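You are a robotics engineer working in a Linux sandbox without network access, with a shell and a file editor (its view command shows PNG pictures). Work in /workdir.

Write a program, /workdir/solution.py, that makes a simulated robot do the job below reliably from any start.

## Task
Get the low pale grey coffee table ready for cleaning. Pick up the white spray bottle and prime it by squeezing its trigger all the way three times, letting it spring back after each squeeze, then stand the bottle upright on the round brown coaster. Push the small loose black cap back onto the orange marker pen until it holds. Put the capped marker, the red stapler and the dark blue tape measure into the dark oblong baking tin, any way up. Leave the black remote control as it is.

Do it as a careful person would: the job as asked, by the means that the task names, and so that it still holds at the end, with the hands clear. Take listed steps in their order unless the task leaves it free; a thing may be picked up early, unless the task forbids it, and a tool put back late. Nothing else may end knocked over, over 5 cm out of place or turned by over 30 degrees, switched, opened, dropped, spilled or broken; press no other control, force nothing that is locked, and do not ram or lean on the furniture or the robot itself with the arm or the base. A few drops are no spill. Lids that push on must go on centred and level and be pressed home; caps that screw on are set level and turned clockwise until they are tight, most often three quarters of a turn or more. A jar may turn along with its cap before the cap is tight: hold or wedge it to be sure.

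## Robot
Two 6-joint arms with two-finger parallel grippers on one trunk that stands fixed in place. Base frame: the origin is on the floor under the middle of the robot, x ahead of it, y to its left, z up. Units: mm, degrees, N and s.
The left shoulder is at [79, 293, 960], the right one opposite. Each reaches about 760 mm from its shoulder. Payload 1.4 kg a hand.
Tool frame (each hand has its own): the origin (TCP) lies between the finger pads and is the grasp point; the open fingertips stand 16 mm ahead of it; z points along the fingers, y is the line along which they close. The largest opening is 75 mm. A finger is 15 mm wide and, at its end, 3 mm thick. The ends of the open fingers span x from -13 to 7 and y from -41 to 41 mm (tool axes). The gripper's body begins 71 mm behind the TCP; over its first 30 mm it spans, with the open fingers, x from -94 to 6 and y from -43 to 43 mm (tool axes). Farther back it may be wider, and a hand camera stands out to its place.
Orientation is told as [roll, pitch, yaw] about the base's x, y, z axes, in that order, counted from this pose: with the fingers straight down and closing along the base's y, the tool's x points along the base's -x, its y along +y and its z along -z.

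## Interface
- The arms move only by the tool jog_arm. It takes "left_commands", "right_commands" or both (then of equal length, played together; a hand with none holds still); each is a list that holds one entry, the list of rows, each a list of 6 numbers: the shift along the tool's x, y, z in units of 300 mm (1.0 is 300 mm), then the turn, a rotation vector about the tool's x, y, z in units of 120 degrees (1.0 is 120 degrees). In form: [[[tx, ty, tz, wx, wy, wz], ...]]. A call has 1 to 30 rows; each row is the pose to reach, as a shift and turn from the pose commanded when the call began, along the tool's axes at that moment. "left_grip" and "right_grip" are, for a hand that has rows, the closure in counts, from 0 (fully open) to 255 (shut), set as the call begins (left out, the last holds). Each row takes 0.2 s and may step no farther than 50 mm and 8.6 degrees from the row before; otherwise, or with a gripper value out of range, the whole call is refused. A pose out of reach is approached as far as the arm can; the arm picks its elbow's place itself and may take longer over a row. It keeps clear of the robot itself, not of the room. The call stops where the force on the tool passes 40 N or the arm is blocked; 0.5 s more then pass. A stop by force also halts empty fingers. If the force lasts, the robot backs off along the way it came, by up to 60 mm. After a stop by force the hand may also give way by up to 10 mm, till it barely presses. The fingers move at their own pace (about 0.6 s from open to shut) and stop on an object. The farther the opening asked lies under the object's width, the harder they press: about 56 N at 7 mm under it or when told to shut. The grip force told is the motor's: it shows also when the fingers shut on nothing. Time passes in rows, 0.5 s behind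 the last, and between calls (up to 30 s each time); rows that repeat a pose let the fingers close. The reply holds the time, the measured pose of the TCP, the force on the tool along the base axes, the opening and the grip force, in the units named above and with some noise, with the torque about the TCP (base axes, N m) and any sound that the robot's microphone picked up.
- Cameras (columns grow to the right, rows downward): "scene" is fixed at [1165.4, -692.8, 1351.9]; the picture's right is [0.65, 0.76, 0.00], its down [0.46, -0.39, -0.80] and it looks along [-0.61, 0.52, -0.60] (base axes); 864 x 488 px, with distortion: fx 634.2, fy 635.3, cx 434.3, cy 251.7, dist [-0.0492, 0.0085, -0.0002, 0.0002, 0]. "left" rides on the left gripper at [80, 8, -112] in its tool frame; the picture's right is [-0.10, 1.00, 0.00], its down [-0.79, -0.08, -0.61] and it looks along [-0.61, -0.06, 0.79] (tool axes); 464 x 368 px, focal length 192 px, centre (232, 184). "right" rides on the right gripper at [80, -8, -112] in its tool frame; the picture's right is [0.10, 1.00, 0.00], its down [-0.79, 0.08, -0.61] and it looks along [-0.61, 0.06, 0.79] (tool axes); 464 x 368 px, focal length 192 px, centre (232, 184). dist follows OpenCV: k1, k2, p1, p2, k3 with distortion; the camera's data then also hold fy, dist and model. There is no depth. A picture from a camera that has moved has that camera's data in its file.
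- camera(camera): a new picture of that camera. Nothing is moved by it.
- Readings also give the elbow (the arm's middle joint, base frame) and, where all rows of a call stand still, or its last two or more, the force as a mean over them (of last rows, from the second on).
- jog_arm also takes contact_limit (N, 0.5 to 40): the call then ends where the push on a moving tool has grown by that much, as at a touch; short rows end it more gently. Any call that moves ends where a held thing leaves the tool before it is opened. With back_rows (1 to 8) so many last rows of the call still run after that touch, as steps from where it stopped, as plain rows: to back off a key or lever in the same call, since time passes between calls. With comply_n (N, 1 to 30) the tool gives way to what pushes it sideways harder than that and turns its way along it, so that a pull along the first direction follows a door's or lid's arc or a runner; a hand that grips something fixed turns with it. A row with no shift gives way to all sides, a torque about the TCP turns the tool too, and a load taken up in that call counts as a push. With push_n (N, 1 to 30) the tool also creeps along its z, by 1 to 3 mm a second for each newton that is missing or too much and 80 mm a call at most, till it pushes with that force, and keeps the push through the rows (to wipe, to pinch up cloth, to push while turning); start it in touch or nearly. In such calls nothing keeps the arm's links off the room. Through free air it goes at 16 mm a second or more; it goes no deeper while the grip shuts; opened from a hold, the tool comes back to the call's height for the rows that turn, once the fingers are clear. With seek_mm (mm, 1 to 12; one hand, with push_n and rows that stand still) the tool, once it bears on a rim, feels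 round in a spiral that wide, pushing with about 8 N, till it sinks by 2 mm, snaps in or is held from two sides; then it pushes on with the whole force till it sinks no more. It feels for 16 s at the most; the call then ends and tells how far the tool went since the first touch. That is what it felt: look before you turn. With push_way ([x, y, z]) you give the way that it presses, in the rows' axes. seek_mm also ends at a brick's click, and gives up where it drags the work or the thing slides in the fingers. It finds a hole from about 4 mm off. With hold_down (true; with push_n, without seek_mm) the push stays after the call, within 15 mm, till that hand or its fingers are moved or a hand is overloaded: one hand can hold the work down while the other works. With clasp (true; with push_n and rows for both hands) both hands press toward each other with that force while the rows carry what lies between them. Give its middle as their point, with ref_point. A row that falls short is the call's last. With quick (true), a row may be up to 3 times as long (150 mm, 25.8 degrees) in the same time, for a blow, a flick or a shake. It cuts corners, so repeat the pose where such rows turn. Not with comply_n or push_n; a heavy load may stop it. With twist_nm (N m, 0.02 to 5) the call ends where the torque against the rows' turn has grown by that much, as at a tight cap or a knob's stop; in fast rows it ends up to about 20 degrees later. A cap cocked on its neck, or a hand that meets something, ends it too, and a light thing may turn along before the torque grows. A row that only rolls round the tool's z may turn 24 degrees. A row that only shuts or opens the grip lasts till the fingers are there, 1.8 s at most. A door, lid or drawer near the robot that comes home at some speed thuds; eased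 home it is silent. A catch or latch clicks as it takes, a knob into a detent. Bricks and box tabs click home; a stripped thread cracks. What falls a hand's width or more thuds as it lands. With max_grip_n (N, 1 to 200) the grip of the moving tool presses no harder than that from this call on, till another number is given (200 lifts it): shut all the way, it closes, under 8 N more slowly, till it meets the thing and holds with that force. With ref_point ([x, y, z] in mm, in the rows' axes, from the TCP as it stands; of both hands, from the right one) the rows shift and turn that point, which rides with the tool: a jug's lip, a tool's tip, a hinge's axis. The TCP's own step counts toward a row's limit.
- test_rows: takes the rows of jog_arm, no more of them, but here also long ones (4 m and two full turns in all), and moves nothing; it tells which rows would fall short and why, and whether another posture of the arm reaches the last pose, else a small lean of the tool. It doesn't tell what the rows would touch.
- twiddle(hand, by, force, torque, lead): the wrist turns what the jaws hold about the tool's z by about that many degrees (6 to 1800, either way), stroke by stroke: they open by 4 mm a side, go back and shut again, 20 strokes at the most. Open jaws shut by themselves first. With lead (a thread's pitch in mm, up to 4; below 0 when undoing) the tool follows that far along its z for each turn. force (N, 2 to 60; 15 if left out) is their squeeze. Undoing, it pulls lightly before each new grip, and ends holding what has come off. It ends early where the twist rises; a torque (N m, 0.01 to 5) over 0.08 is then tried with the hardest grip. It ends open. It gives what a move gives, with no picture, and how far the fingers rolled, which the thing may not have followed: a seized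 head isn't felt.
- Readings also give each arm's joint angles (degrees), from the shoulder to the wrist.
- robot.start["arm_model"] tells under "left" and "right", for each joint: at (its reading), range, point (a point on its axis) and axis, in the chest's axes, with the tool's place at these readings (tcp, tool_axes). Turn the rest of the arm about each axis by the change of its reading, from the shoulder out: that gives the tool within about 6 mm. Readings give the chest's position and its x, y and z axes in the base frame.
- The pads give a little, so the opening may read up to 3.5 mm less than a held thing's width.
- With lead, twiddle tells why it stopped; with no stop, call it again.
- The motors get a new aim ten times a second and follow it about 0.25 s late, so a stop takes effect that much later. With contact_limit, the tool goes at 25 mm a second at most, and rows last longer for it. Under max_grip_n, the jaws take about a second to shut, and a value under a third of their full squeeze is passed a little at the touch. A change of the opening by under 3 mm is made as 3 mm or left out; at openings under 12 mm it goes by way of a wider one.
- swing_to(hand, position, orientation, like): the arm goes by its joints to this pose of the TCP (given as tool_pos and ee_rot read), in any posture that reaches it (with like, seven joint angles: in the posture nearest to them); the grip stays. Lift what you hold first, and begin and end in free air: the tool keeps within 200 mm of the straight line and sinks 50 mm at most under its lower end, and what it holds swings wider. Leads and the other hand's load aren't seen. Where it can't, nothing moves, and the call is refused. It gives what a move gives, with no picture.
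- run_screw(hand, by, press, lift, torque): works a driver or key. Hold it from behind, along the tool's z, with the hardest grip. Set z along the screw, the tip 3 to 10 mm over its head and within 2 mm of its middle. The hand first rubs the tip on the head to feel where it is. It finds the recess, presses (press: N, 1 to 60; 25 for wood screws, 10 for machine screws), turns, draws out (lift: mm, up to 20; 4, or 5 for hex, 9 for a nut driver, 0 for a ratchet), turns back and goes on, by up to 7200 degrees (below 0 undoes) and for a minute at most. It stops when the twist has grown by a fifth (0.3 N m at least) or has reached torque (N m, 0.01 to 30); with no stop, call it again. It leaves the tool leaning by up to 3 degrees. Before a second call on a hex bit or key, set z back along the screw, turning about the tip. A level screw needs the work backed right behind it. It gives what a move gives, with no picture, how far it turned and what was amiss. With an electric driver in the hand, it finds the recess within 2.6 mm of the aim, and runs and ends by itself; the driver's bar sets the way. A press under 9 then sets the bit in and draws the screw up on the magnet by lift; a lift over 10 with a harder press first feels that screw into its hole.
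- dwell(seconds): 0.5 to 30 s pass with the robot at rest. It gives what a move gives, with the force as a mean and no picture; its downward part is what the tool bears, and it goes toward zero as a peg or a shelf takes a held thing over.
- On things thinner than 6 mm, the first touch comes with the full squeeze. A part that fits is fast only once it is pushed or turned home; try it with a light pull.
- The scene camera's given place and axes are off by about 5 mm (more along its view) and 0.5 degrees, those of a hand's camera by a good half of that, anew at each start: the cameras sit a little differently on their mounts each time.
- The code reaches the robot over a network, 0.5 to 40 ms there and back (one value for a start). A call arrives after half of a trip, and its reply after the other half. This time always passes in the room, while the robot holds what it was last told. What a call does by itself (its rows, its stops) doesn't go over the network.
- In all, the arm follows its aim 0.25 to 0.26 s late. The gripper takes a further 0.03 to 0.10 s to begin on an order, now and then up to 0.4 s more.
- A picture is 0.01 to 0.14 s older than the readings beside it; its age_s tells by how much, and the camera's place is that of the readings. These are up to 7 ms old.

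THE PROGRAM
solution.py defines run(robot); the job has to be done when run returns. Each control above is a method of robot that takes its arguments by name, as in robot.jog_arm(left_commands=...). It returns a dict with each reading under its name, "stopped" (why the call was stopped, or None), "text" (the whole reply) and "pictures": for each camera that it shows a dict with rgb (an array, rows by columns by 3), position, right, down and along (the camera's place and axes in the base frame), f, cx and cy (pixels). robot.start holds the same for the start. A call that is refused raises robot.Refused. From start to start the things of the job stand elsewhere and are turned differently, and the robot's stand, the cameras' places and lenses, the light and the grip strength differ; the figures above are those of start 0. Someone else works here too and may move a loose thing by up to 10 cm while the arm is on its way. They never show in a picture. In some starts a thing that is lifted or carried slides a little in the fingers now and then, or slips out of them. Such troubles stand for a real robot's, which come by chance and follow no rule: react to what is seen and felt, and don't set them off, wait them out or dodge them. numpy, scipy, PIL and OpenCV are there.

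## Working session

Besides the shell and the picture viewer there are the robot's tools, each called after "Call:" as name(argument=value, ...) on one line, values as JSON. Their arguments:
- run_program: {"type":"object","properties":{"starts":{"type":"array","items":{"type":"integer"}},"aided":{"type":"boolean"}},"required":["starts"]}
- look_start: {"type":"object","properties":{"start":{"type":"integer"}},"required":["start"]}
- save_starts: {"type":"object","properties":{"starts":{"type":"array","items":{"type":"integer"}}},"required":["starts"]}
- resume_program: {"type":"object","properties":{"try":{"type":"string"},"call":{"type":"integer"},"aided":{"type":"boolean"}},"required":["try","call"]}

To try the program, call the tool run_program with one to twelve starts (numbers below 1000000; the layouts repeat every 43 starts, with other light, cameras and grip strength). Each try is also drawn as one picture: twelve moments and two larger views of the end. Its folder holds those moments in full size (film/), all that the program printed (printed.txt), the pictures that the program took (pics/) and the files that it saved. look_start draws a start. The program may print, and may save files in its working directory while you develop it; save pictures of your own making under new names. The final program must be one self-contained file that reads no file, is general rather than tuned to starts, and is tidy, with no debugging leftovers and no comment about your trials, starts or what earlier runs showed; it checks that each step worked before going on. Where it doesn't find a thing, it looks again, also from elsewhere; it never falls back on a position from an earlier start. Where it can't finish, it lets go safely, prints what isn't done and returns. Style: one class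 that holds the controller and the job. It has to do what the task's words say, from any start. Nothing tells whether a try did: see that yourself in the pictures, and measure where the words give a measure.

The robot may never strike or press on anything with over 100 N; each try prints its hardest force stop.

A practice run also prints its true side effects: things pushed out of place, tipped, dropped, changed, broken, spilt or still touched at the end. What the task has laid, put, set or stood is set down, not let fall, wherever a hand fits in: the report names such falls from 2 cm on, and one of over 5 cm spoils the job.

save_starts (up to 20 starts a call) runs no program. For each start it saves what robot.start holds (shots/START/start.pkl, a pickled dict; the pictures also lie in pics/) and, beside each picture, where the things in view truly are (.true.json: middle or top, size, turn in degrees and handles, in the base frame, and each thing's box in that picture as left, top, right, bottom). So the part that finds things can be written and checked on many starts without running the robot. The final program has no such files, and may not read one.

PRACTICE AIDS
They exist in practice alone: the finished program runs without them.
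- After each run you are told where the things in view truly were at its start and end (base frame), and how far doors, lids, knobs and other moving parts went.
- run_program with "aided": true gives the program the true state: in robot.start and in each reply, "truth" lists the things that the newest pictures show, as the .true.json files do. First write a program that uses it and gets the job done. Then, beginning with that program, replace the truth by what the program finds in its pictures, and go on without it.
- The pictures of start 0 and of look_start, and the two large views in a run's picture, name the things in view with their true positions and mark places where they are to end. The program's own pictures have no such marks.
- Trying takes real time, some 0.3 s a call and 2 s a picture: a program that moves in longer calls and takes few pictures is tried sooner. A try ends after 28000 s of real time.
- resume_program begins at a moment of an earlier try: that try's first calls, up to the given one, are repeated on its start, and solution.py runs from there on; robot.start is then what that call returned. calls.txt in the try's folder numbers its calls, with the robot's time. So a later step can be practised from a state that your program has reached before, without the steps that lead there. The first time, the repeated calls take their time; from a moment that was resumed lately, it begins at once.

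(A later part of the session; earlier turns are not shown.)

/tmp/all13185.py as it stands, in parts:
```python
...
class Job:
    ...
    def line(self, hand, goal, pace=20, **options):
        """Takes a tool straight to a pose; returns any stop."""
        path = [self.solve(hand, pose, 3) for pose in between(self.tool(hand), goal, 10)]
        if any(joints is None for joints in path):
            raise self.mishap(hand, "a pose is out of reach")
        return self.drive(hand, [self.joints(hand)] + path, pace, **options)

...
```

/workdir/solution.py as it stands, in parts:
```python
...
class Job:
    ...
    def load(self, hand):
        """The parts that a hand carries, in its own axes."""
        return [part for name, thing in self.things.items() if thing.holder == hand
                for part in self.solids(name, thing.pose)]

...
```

View /workdir/v/o.jpg

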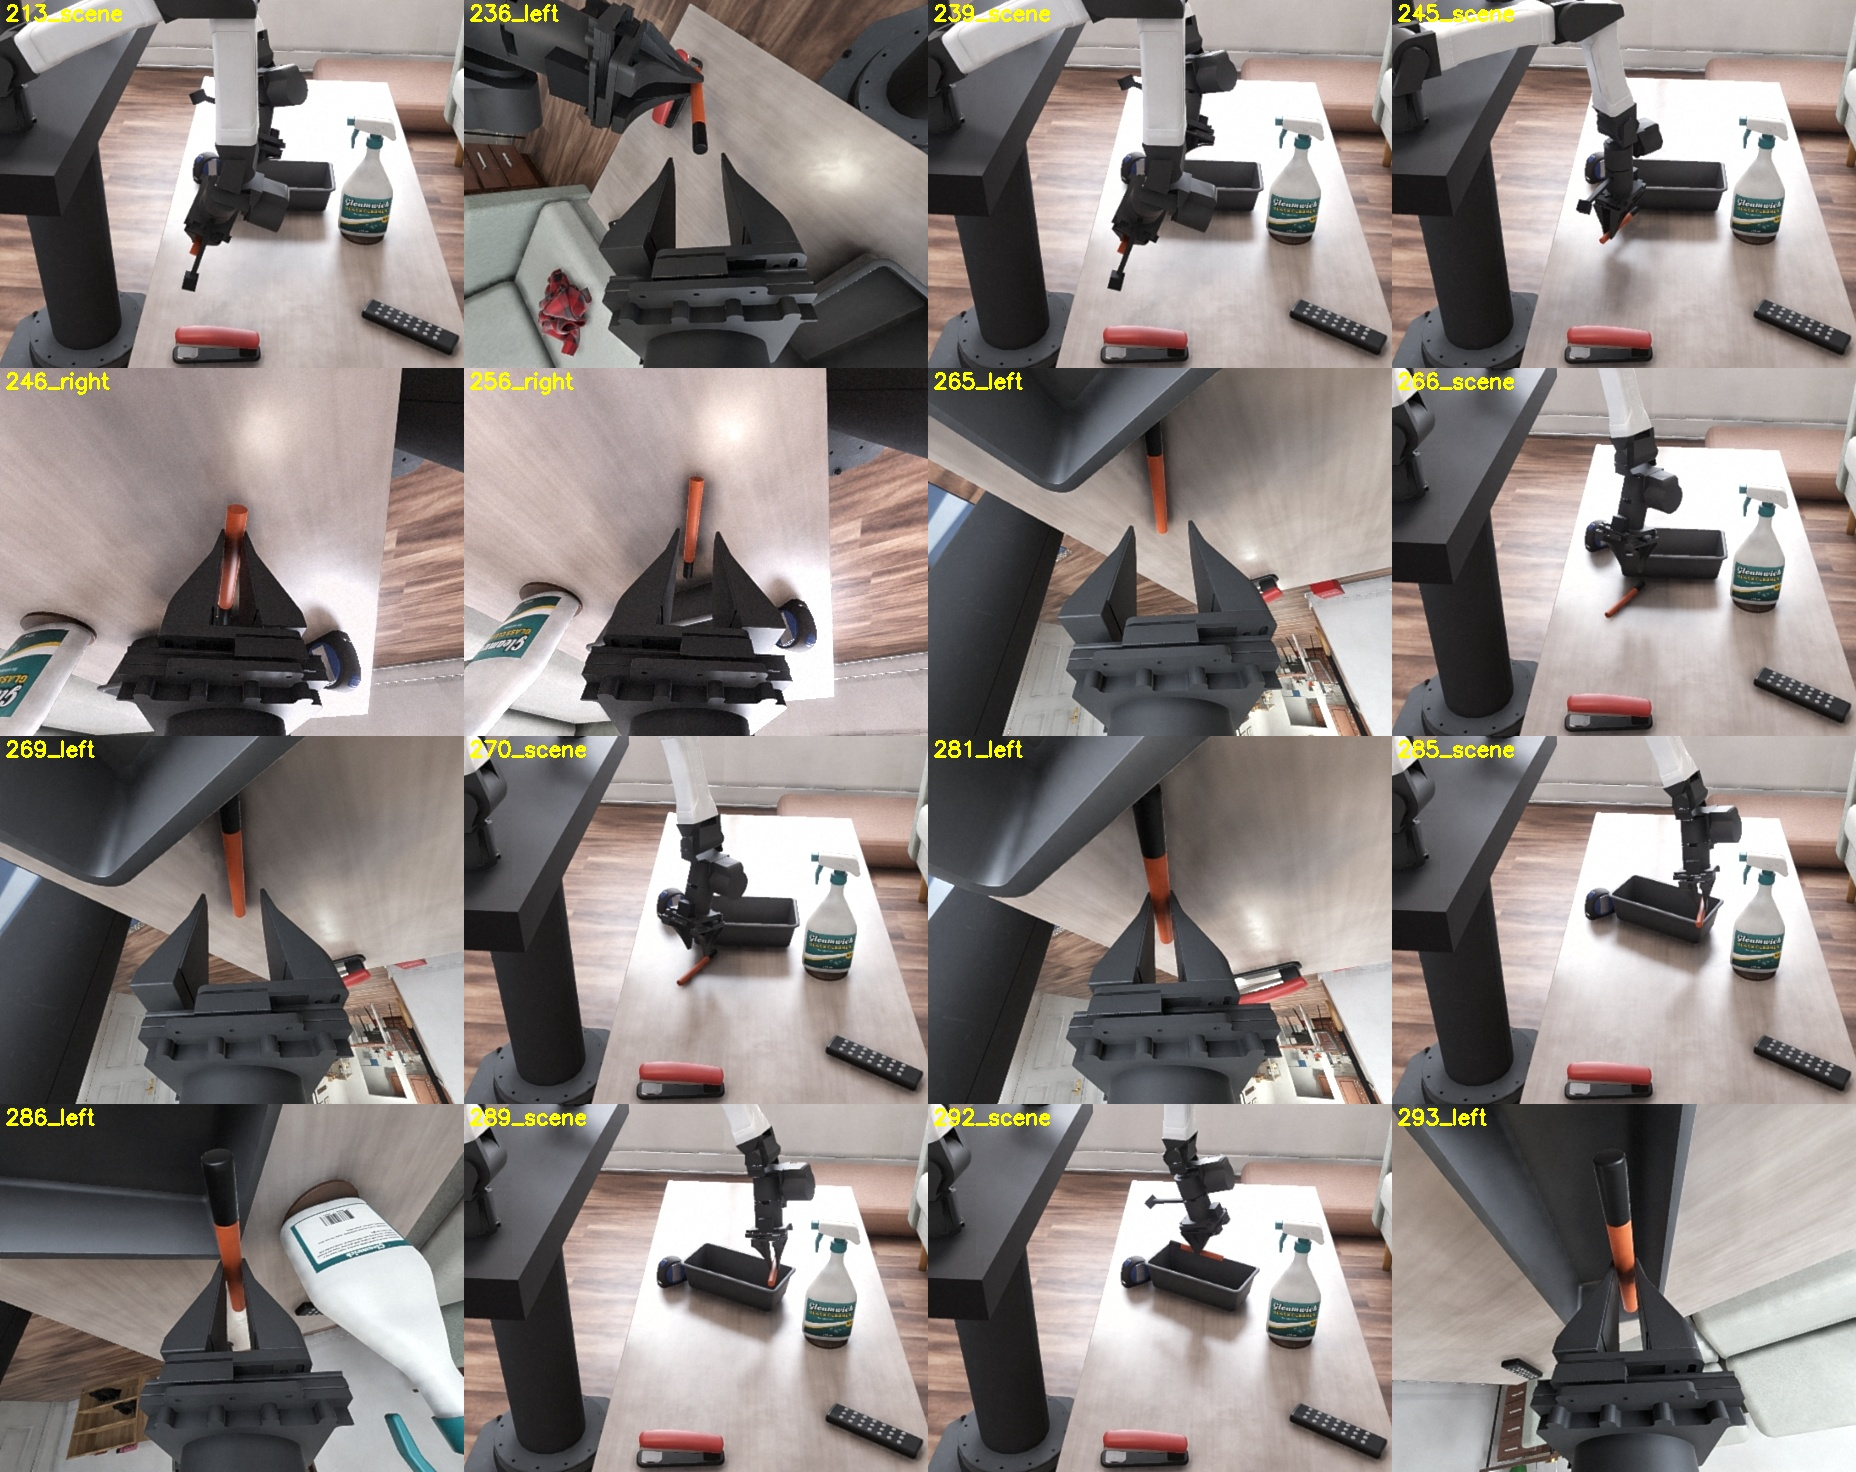

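```bash
cd /workdir; for n in 265 269 281 286 293; do echo -n "$n "; python -c "
import json;j=json.load(open('runs/063_start946/pics/${n}_left.json'));print({k:j[k] for k in j if k in('position','along','down')})"; done
cat > /tmp/m.py <<'E'
import cv2,numpy as np,glob,os
T=[]
for d in sorted(glob.glob('runs/063_start*')):
    f=sorted(x for x in glob.glob(d+'/pics/*.png') if 'scene' not in x)
    # hand pictures in which a dark tin and an orange marker show, and the fingers hold nothing
    best=[]
    for x in f[len(f)//2:]:
        im=cv2.imread(x); h=cv2.cvtColor(im,cv2.COLOR_BGR2HSV)
        o=((h[...,0]>5)&(h[...,0]<16)&(h[...,1]>170)&(h[...,2]>60)).astype(np.uint8)
        o[200:]=0
        n,l,st,c=cv2.connectedComponentsWithStats(o)
        if n<2: continue
        i=1+st[1:,4].argmax()
        if st[i,4]<150: continue
        ring=cv2.dilate((l==i).astype(np.uint8),np.ones((31,31),np.uint8))>0
        dark=(h[...,2][ring&(l!=i)]<110).mean()
        red=(((h[...,0]<4)|(h[...,0]>172))&(h[...,1]>120)&(h[...,2]>100))[:200].sum()
        if dark>0.9 and red<1200: best.append(x)
    x=best[-1] if best else f[-1]
    im=cv2.imread(x); cv2.putText(im,d[9:]+' '+os.path.basename(x),(5,20),0,0.6,(0,255,255),2); T.append(im)
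cv2.imwrite('v/o.jpg',np.vstack([np.hstack(T[i:i+4]) for i in range(0,12,4)]))
T=[]
for d in sorted(glob.glob('runs/063_start*')):
    x=sorted(glob.glob(d+'/pics/*scene.png'))[-1]
    im=cv2.resize(cv2.imread(x),None,fx=.7,fy=.7,interpolation=cv2.INTER_AREA); cv2.putText(im,d[9:],(5,20),0,0.6,(0,255,255),2); T.append(im)
cv2.imwrite('v/p.jpg',np.vstack([np.hstack(T[i:i+3]) for i in range(0,12,3)]))
E
timeout 100 python /tmp/m.py; for d in runs/063_start*; do echo "$d: $(tr '\n' '|' < $d/printed.txt)"; done; cmp solution.py runs/063_start946/solution.py && echo same; grep -n "def lay\b" -A48 src/g_handling.py
```

```text
265 {'position': [421.4, 94.9, 619.0], 'down': [-0.3395, -0.3906, 0.8556], 'along': [-0.4327, -0.7428, -0.5108]}
269 {'position': [411.9, 84.3, 584.7], 'down': [-0.3435, -0.3843, 0.857], 'along': [-0.4464, -0.736, -0.5089]}
281 {'position': [404.6, 74.2, 567.9], 'down': [-0.3377, -0.3848, 0.8591], 'along': [-0.4474, -0.7373, -0.5061]}
286 {'position': [522.5, 203.0, 640.1], 'down': [-0.3162, -0.4881, 0.8135], 'along': [-0.045, -0.8488, -0.5267]}
293 {'position': [318.7, 244.1, 631.5], 'down': [0.3821, -0.3834, 0.8407], 'along': [0.7991, -0.3198, -0.5091]}
runs/063_start42: The job is done.|
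runs/063_start938: The job is done.|
runs/063_start939: The job is done.|
runs/063_start940: The job is done.|
runs/063_start941: The job is done.|
runs/063_start942: Mishaps: the cap doesn't hold|The job is done.|
runs/063_start943: The job is done.|
runs/063_start944: The job is done.|
runs/063_start946: Mishaps: the tin has moved|The job is done.|
runs/063_start949: Mishaps: the tape slipped from the fingers|The job is done.|
runs/063_start959: The job is done.|
runs/063_start978: Mishaps: the arm can't follow its path|The job is done.|
same
219:    def lay(self, hand, target, base=None):
220-        """Sets a held thing down at a pose, given in the axes of a base if there is one."""
221-        arm, name = self.arms[hand], self.arms[hand].held
222-
223-        def above(height):
224-            frame = self.pose(base) if base else np.eye(4)
225-            return shift(z=height) @ frame @ target @ inverse(self.things[name].pose)
226-
227-        self.make_way(OTHER[hand], self.solve(hand, above(0)))
228-        self.move(hand, above(DESCENTS[base][0]))
229-        before = above(0)
230-        self.check_load(hand)
231-        if base and self.things[base].lost:
232-            self.look("scene")
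233-        # A base that is found in its place time after time merely doesn't show from here.
234-        moved = f"the {base or name} has moved"
235-        missing = base and self.things[base].lost and self.troubles.count(moved) < 4
236-        if missing or apart(before, above(0))[0] > 25:
237-            raise RuntimeError(moved)
238-        self.check_way(hand, above(0), arm.width + RELEASE, base if base == "coaster" else name)
239-        self.glide(hand, above(DESCENTS[base][1]), 10, 3)
240-        self.line(hand, above(-4), 4)
241-        LOG('lay', name, hand, 'off', to_twist(inverse(above(0)) @ self.tool(hand)))  #DEV
242-        if self.tool(hand)[2, 3] > above(18)[2, 3]:
243-            raise self.mishap(hand, f"the {name} met something on its way down")
244-        self.release(hand)
245-
246-    def sink(self, hand):
247-        """Lowers a held thing straight to the table, and lets go."""
248-        height = lowest(self.solids(self.arms[hand].held)) - TABLE
249-        self.line(hand, shift(z=-height - 3) @ self.tool(hand), 5)
250-        self.release(hand)
251-
252-    def release(self, hand):
253-        self.relax(hand)
254-        self.let_go(hand, 6)
255-        self.set_grip(hand, self.arms[hand].width + RELEASE)
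256-        self.glide(hand, self.tool(hand) @ shift(z=-STAND_OFF), 12)
257-
258-    def put_aside(self, hand, kept_free=()):
259-        """Lays a held thing on a free place of the table, well within reach."""
260-        arm = self.arms[hand]
261-        spots = self.spots(arm.held, arm.rest, kept_free)
262-        costs = np.linalg.norm(spots[:, :2, 3] - MIDDLE, axis=1) / 80
263-        cost, pose = self.lays(hand, self.hold(hand), arm.held, costs, spots, 100)
264-        if cost == np.inf:
265-            raise RuntimeError(f"no free place for the {arm.held}")
266-        self.lay(hand, pose)
267-
```

View /workdir/v/o.jpg

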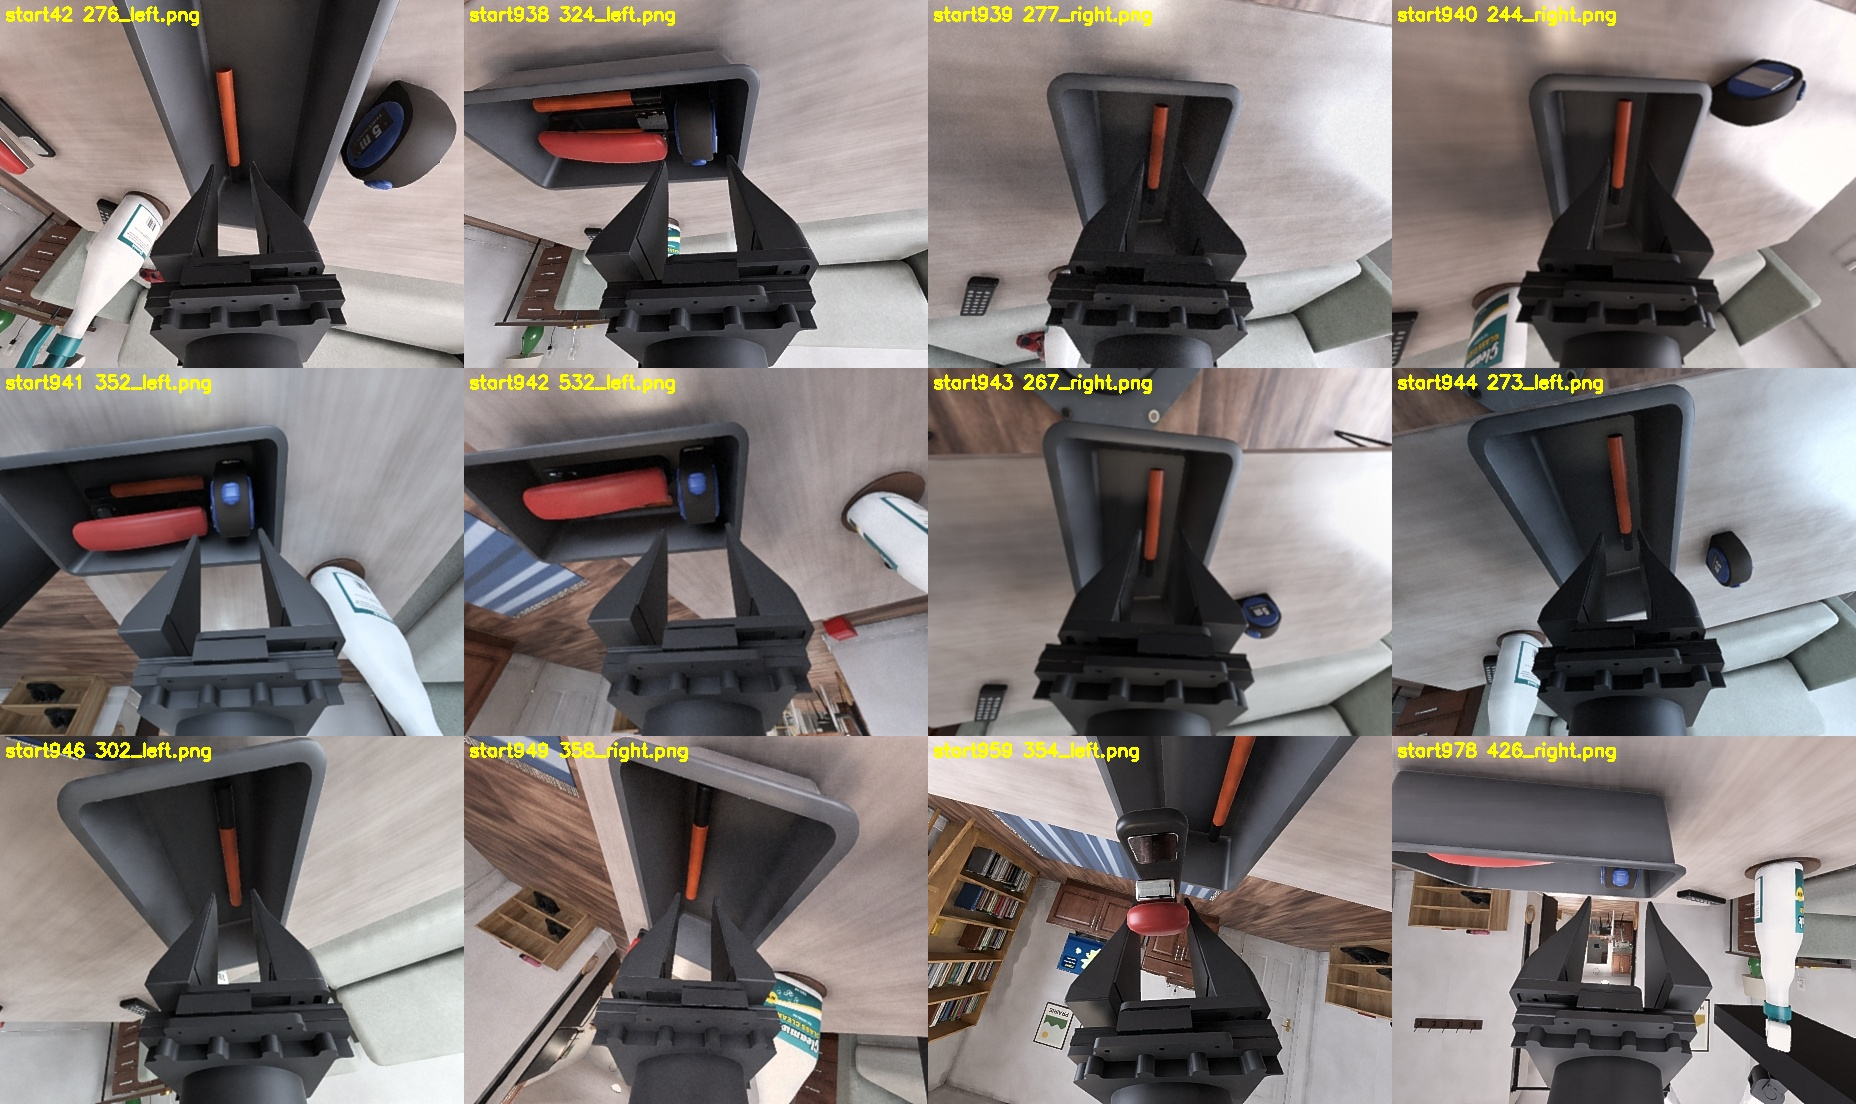

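View /workdir/v/p.jpg

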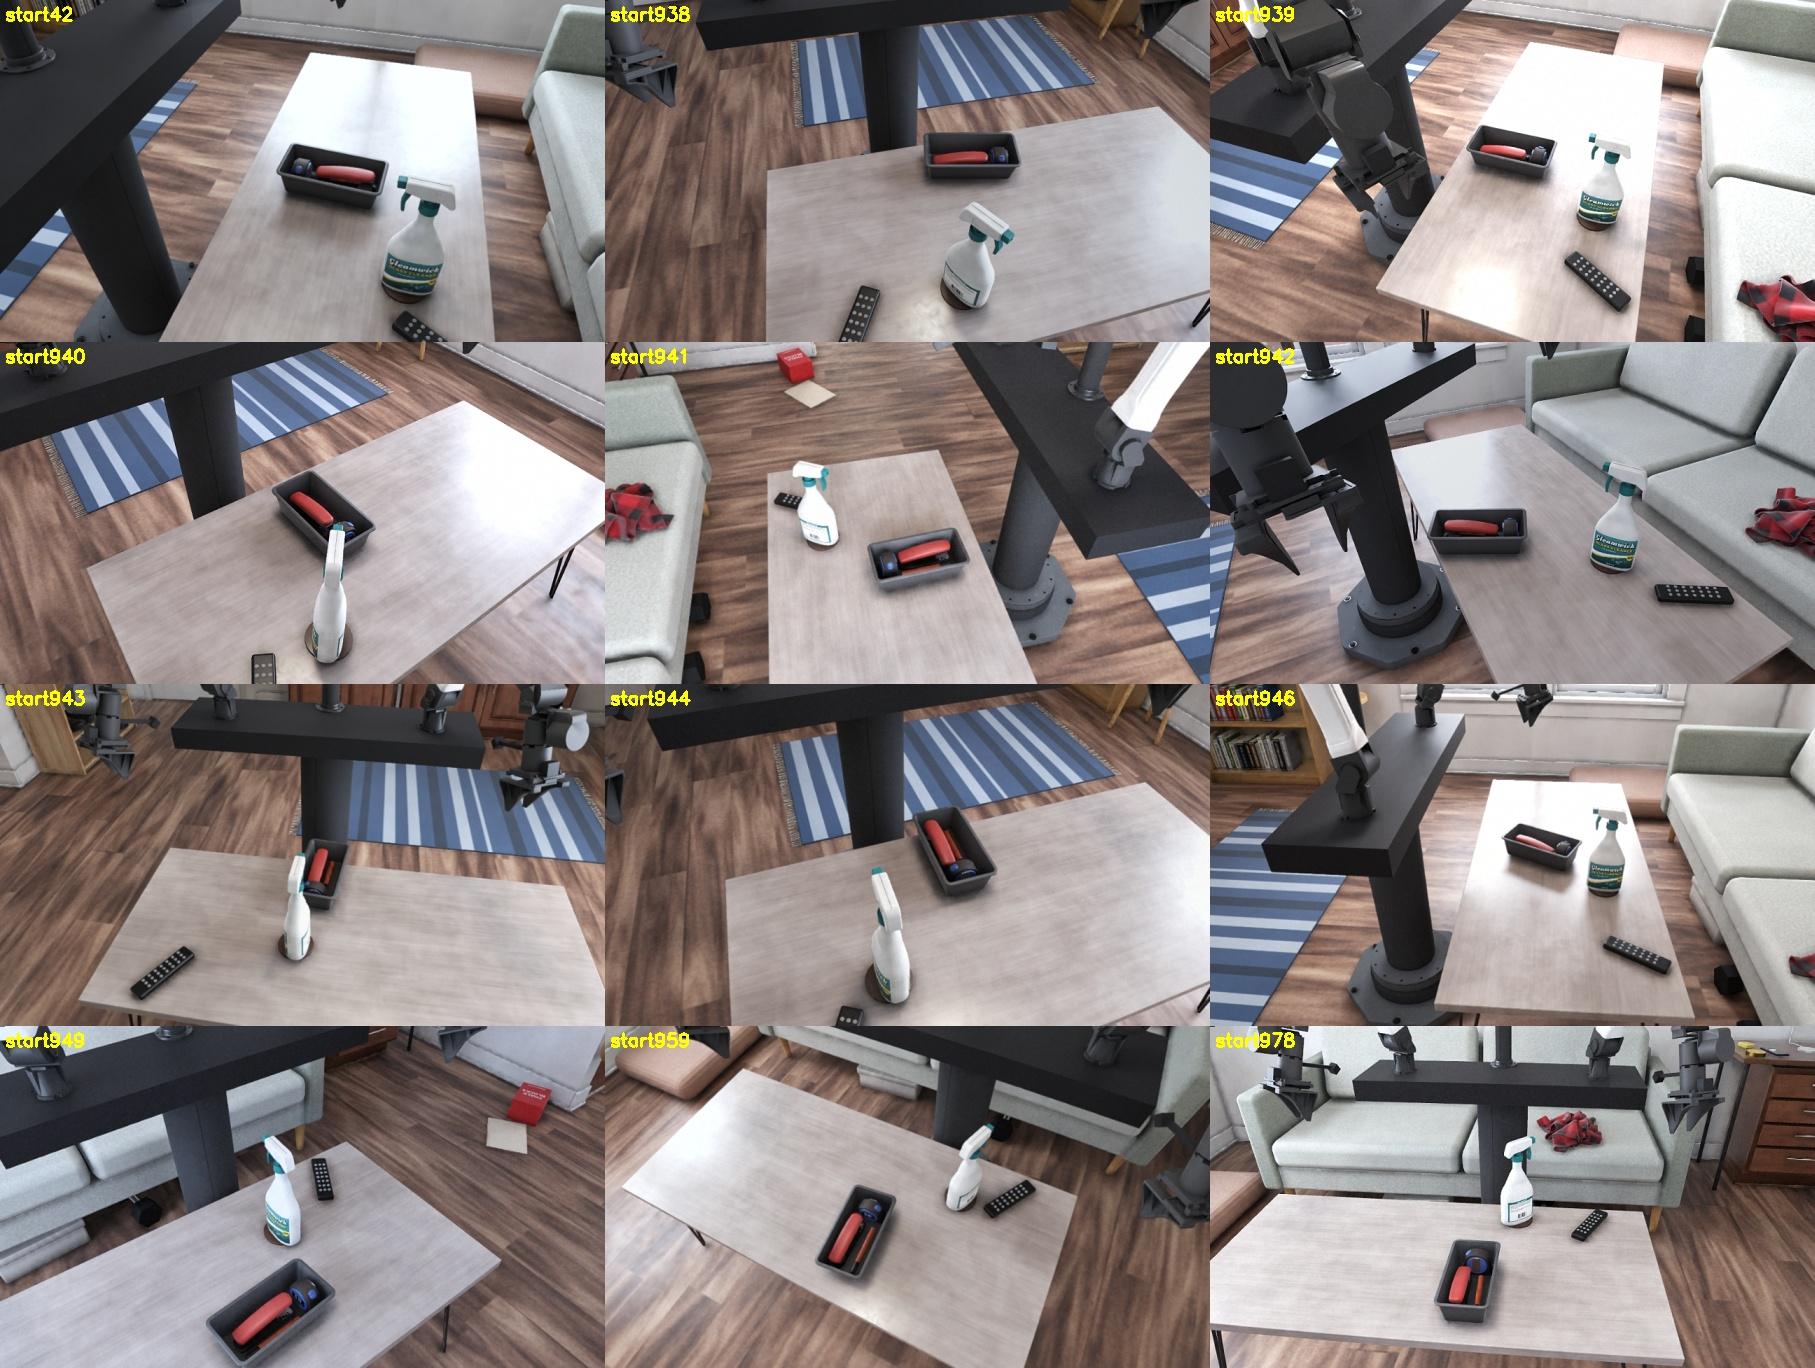

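```bash
cd /workdir; cat > /tmp/m.py <<'E'
import cv2,numpy as np,glob,os
d='runs/063_start946/pics/'
T=[]
for n in ['000','109','123','127','142','150','155','171','175','189','245','270']:
    im=cv2.imread(d+n+'_scene.png')[120:340,330:620]; im=cv2.resize(im,None,fx=1.5,fy=1.5)
    cv2.line(im,(0,230),(435,230),(0,255,0),1); cv2.putText(im,n,(5,20),0,0.7,(0,0,255),2); T.append(im)
cv2.imwrite('v/o.jpg',np.vstack([np.hstack(T[i:i+4]) for i in range(0,12,4)]))
f=sorted(x for x in glob.glob('runs/063_start942/pics/*.png') if 'scene' not in x)[-16:-4]
T=[]
for x in f:
    im=cv2.imread(x); im=(255*(im/255.)**0.7).astype(np.uint8); cv2.putText(im,os.path.basename(x),(5,20),0,0.6,(0,255,255),2); T.append(im)
cv2.imwrite('v/p.jpg',np.vstack([np.hstack(T[i:i+4]) for i in range(0,12,4)]))
E
timeout 60 python /tmp/m.py
```

```text
(no output)
```

View /workdir/v/o.jpg

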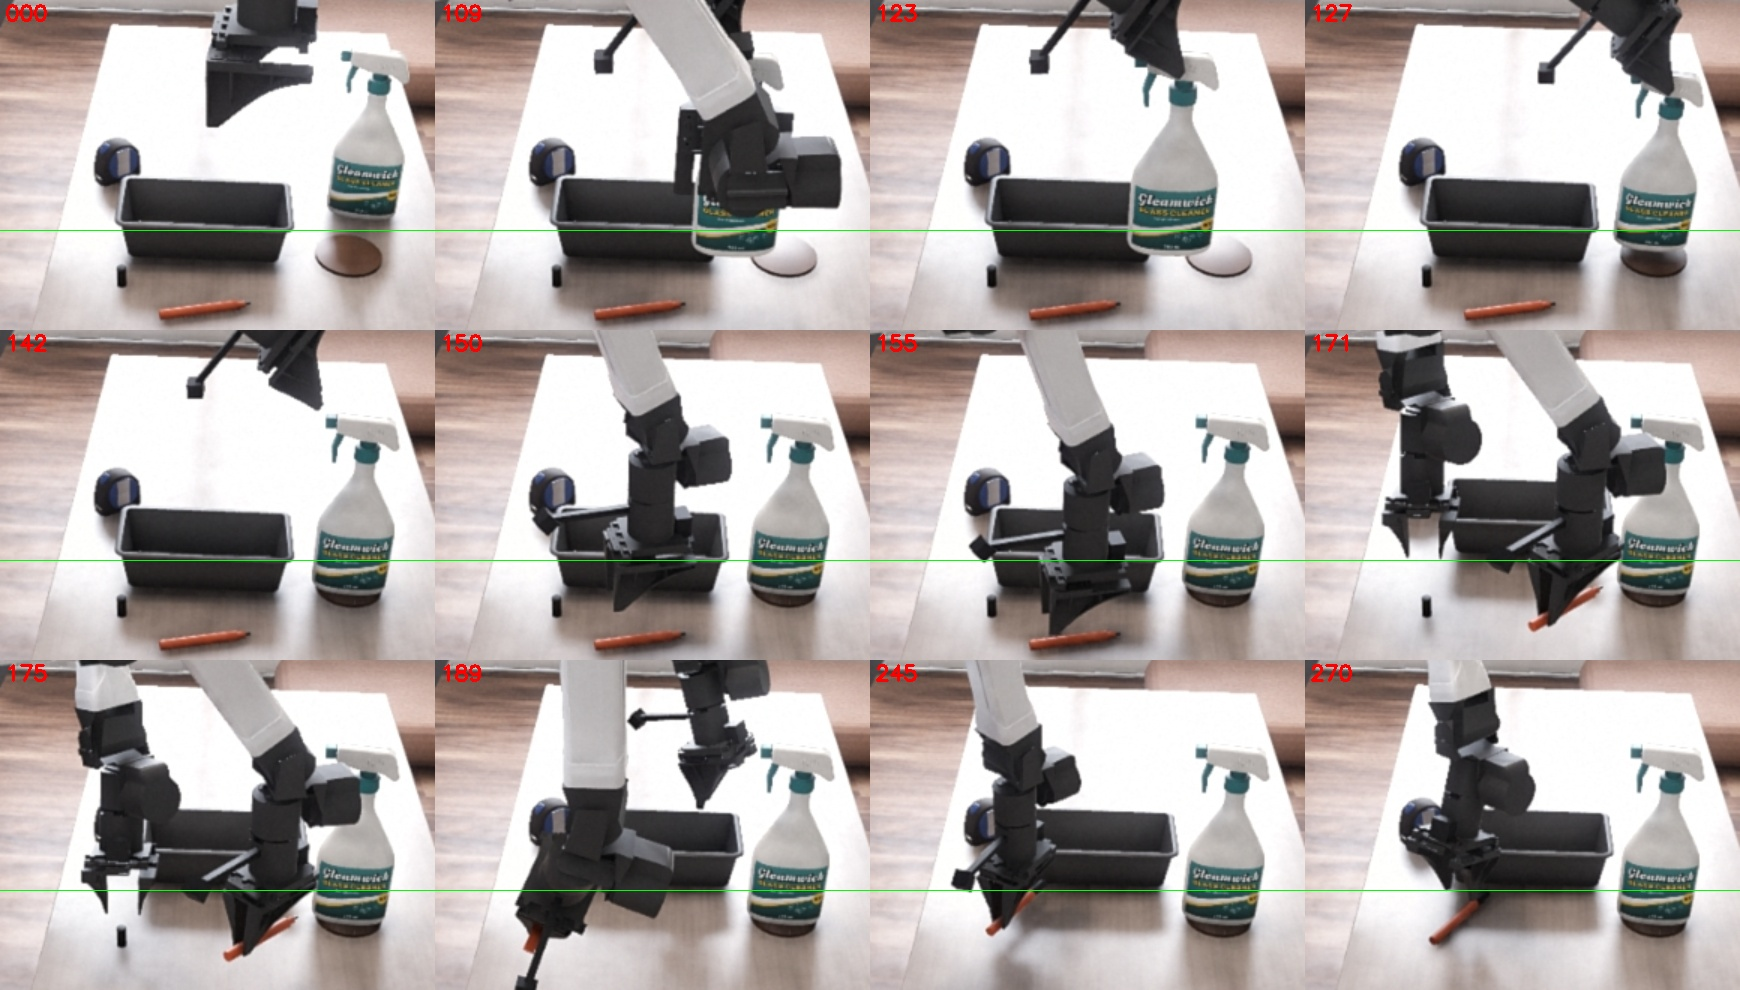

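View /workdir/v/p.jpg

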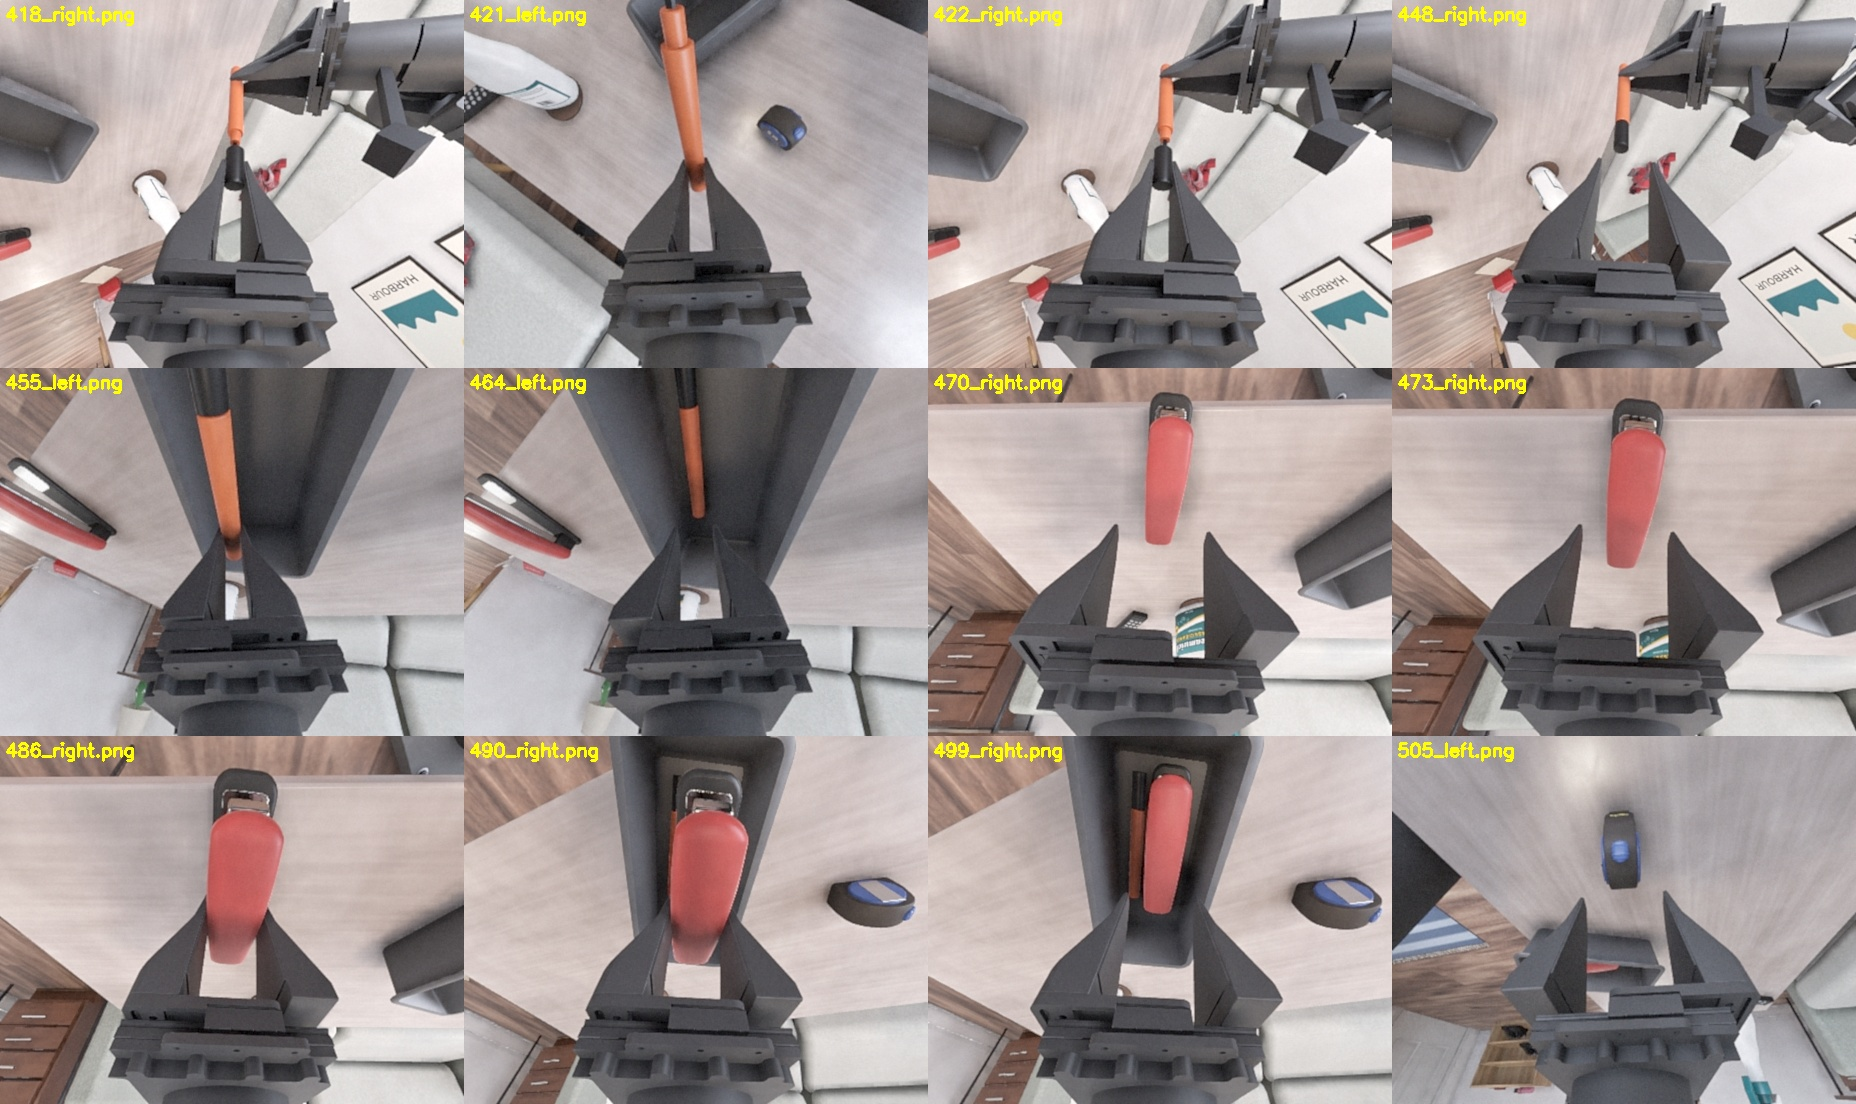

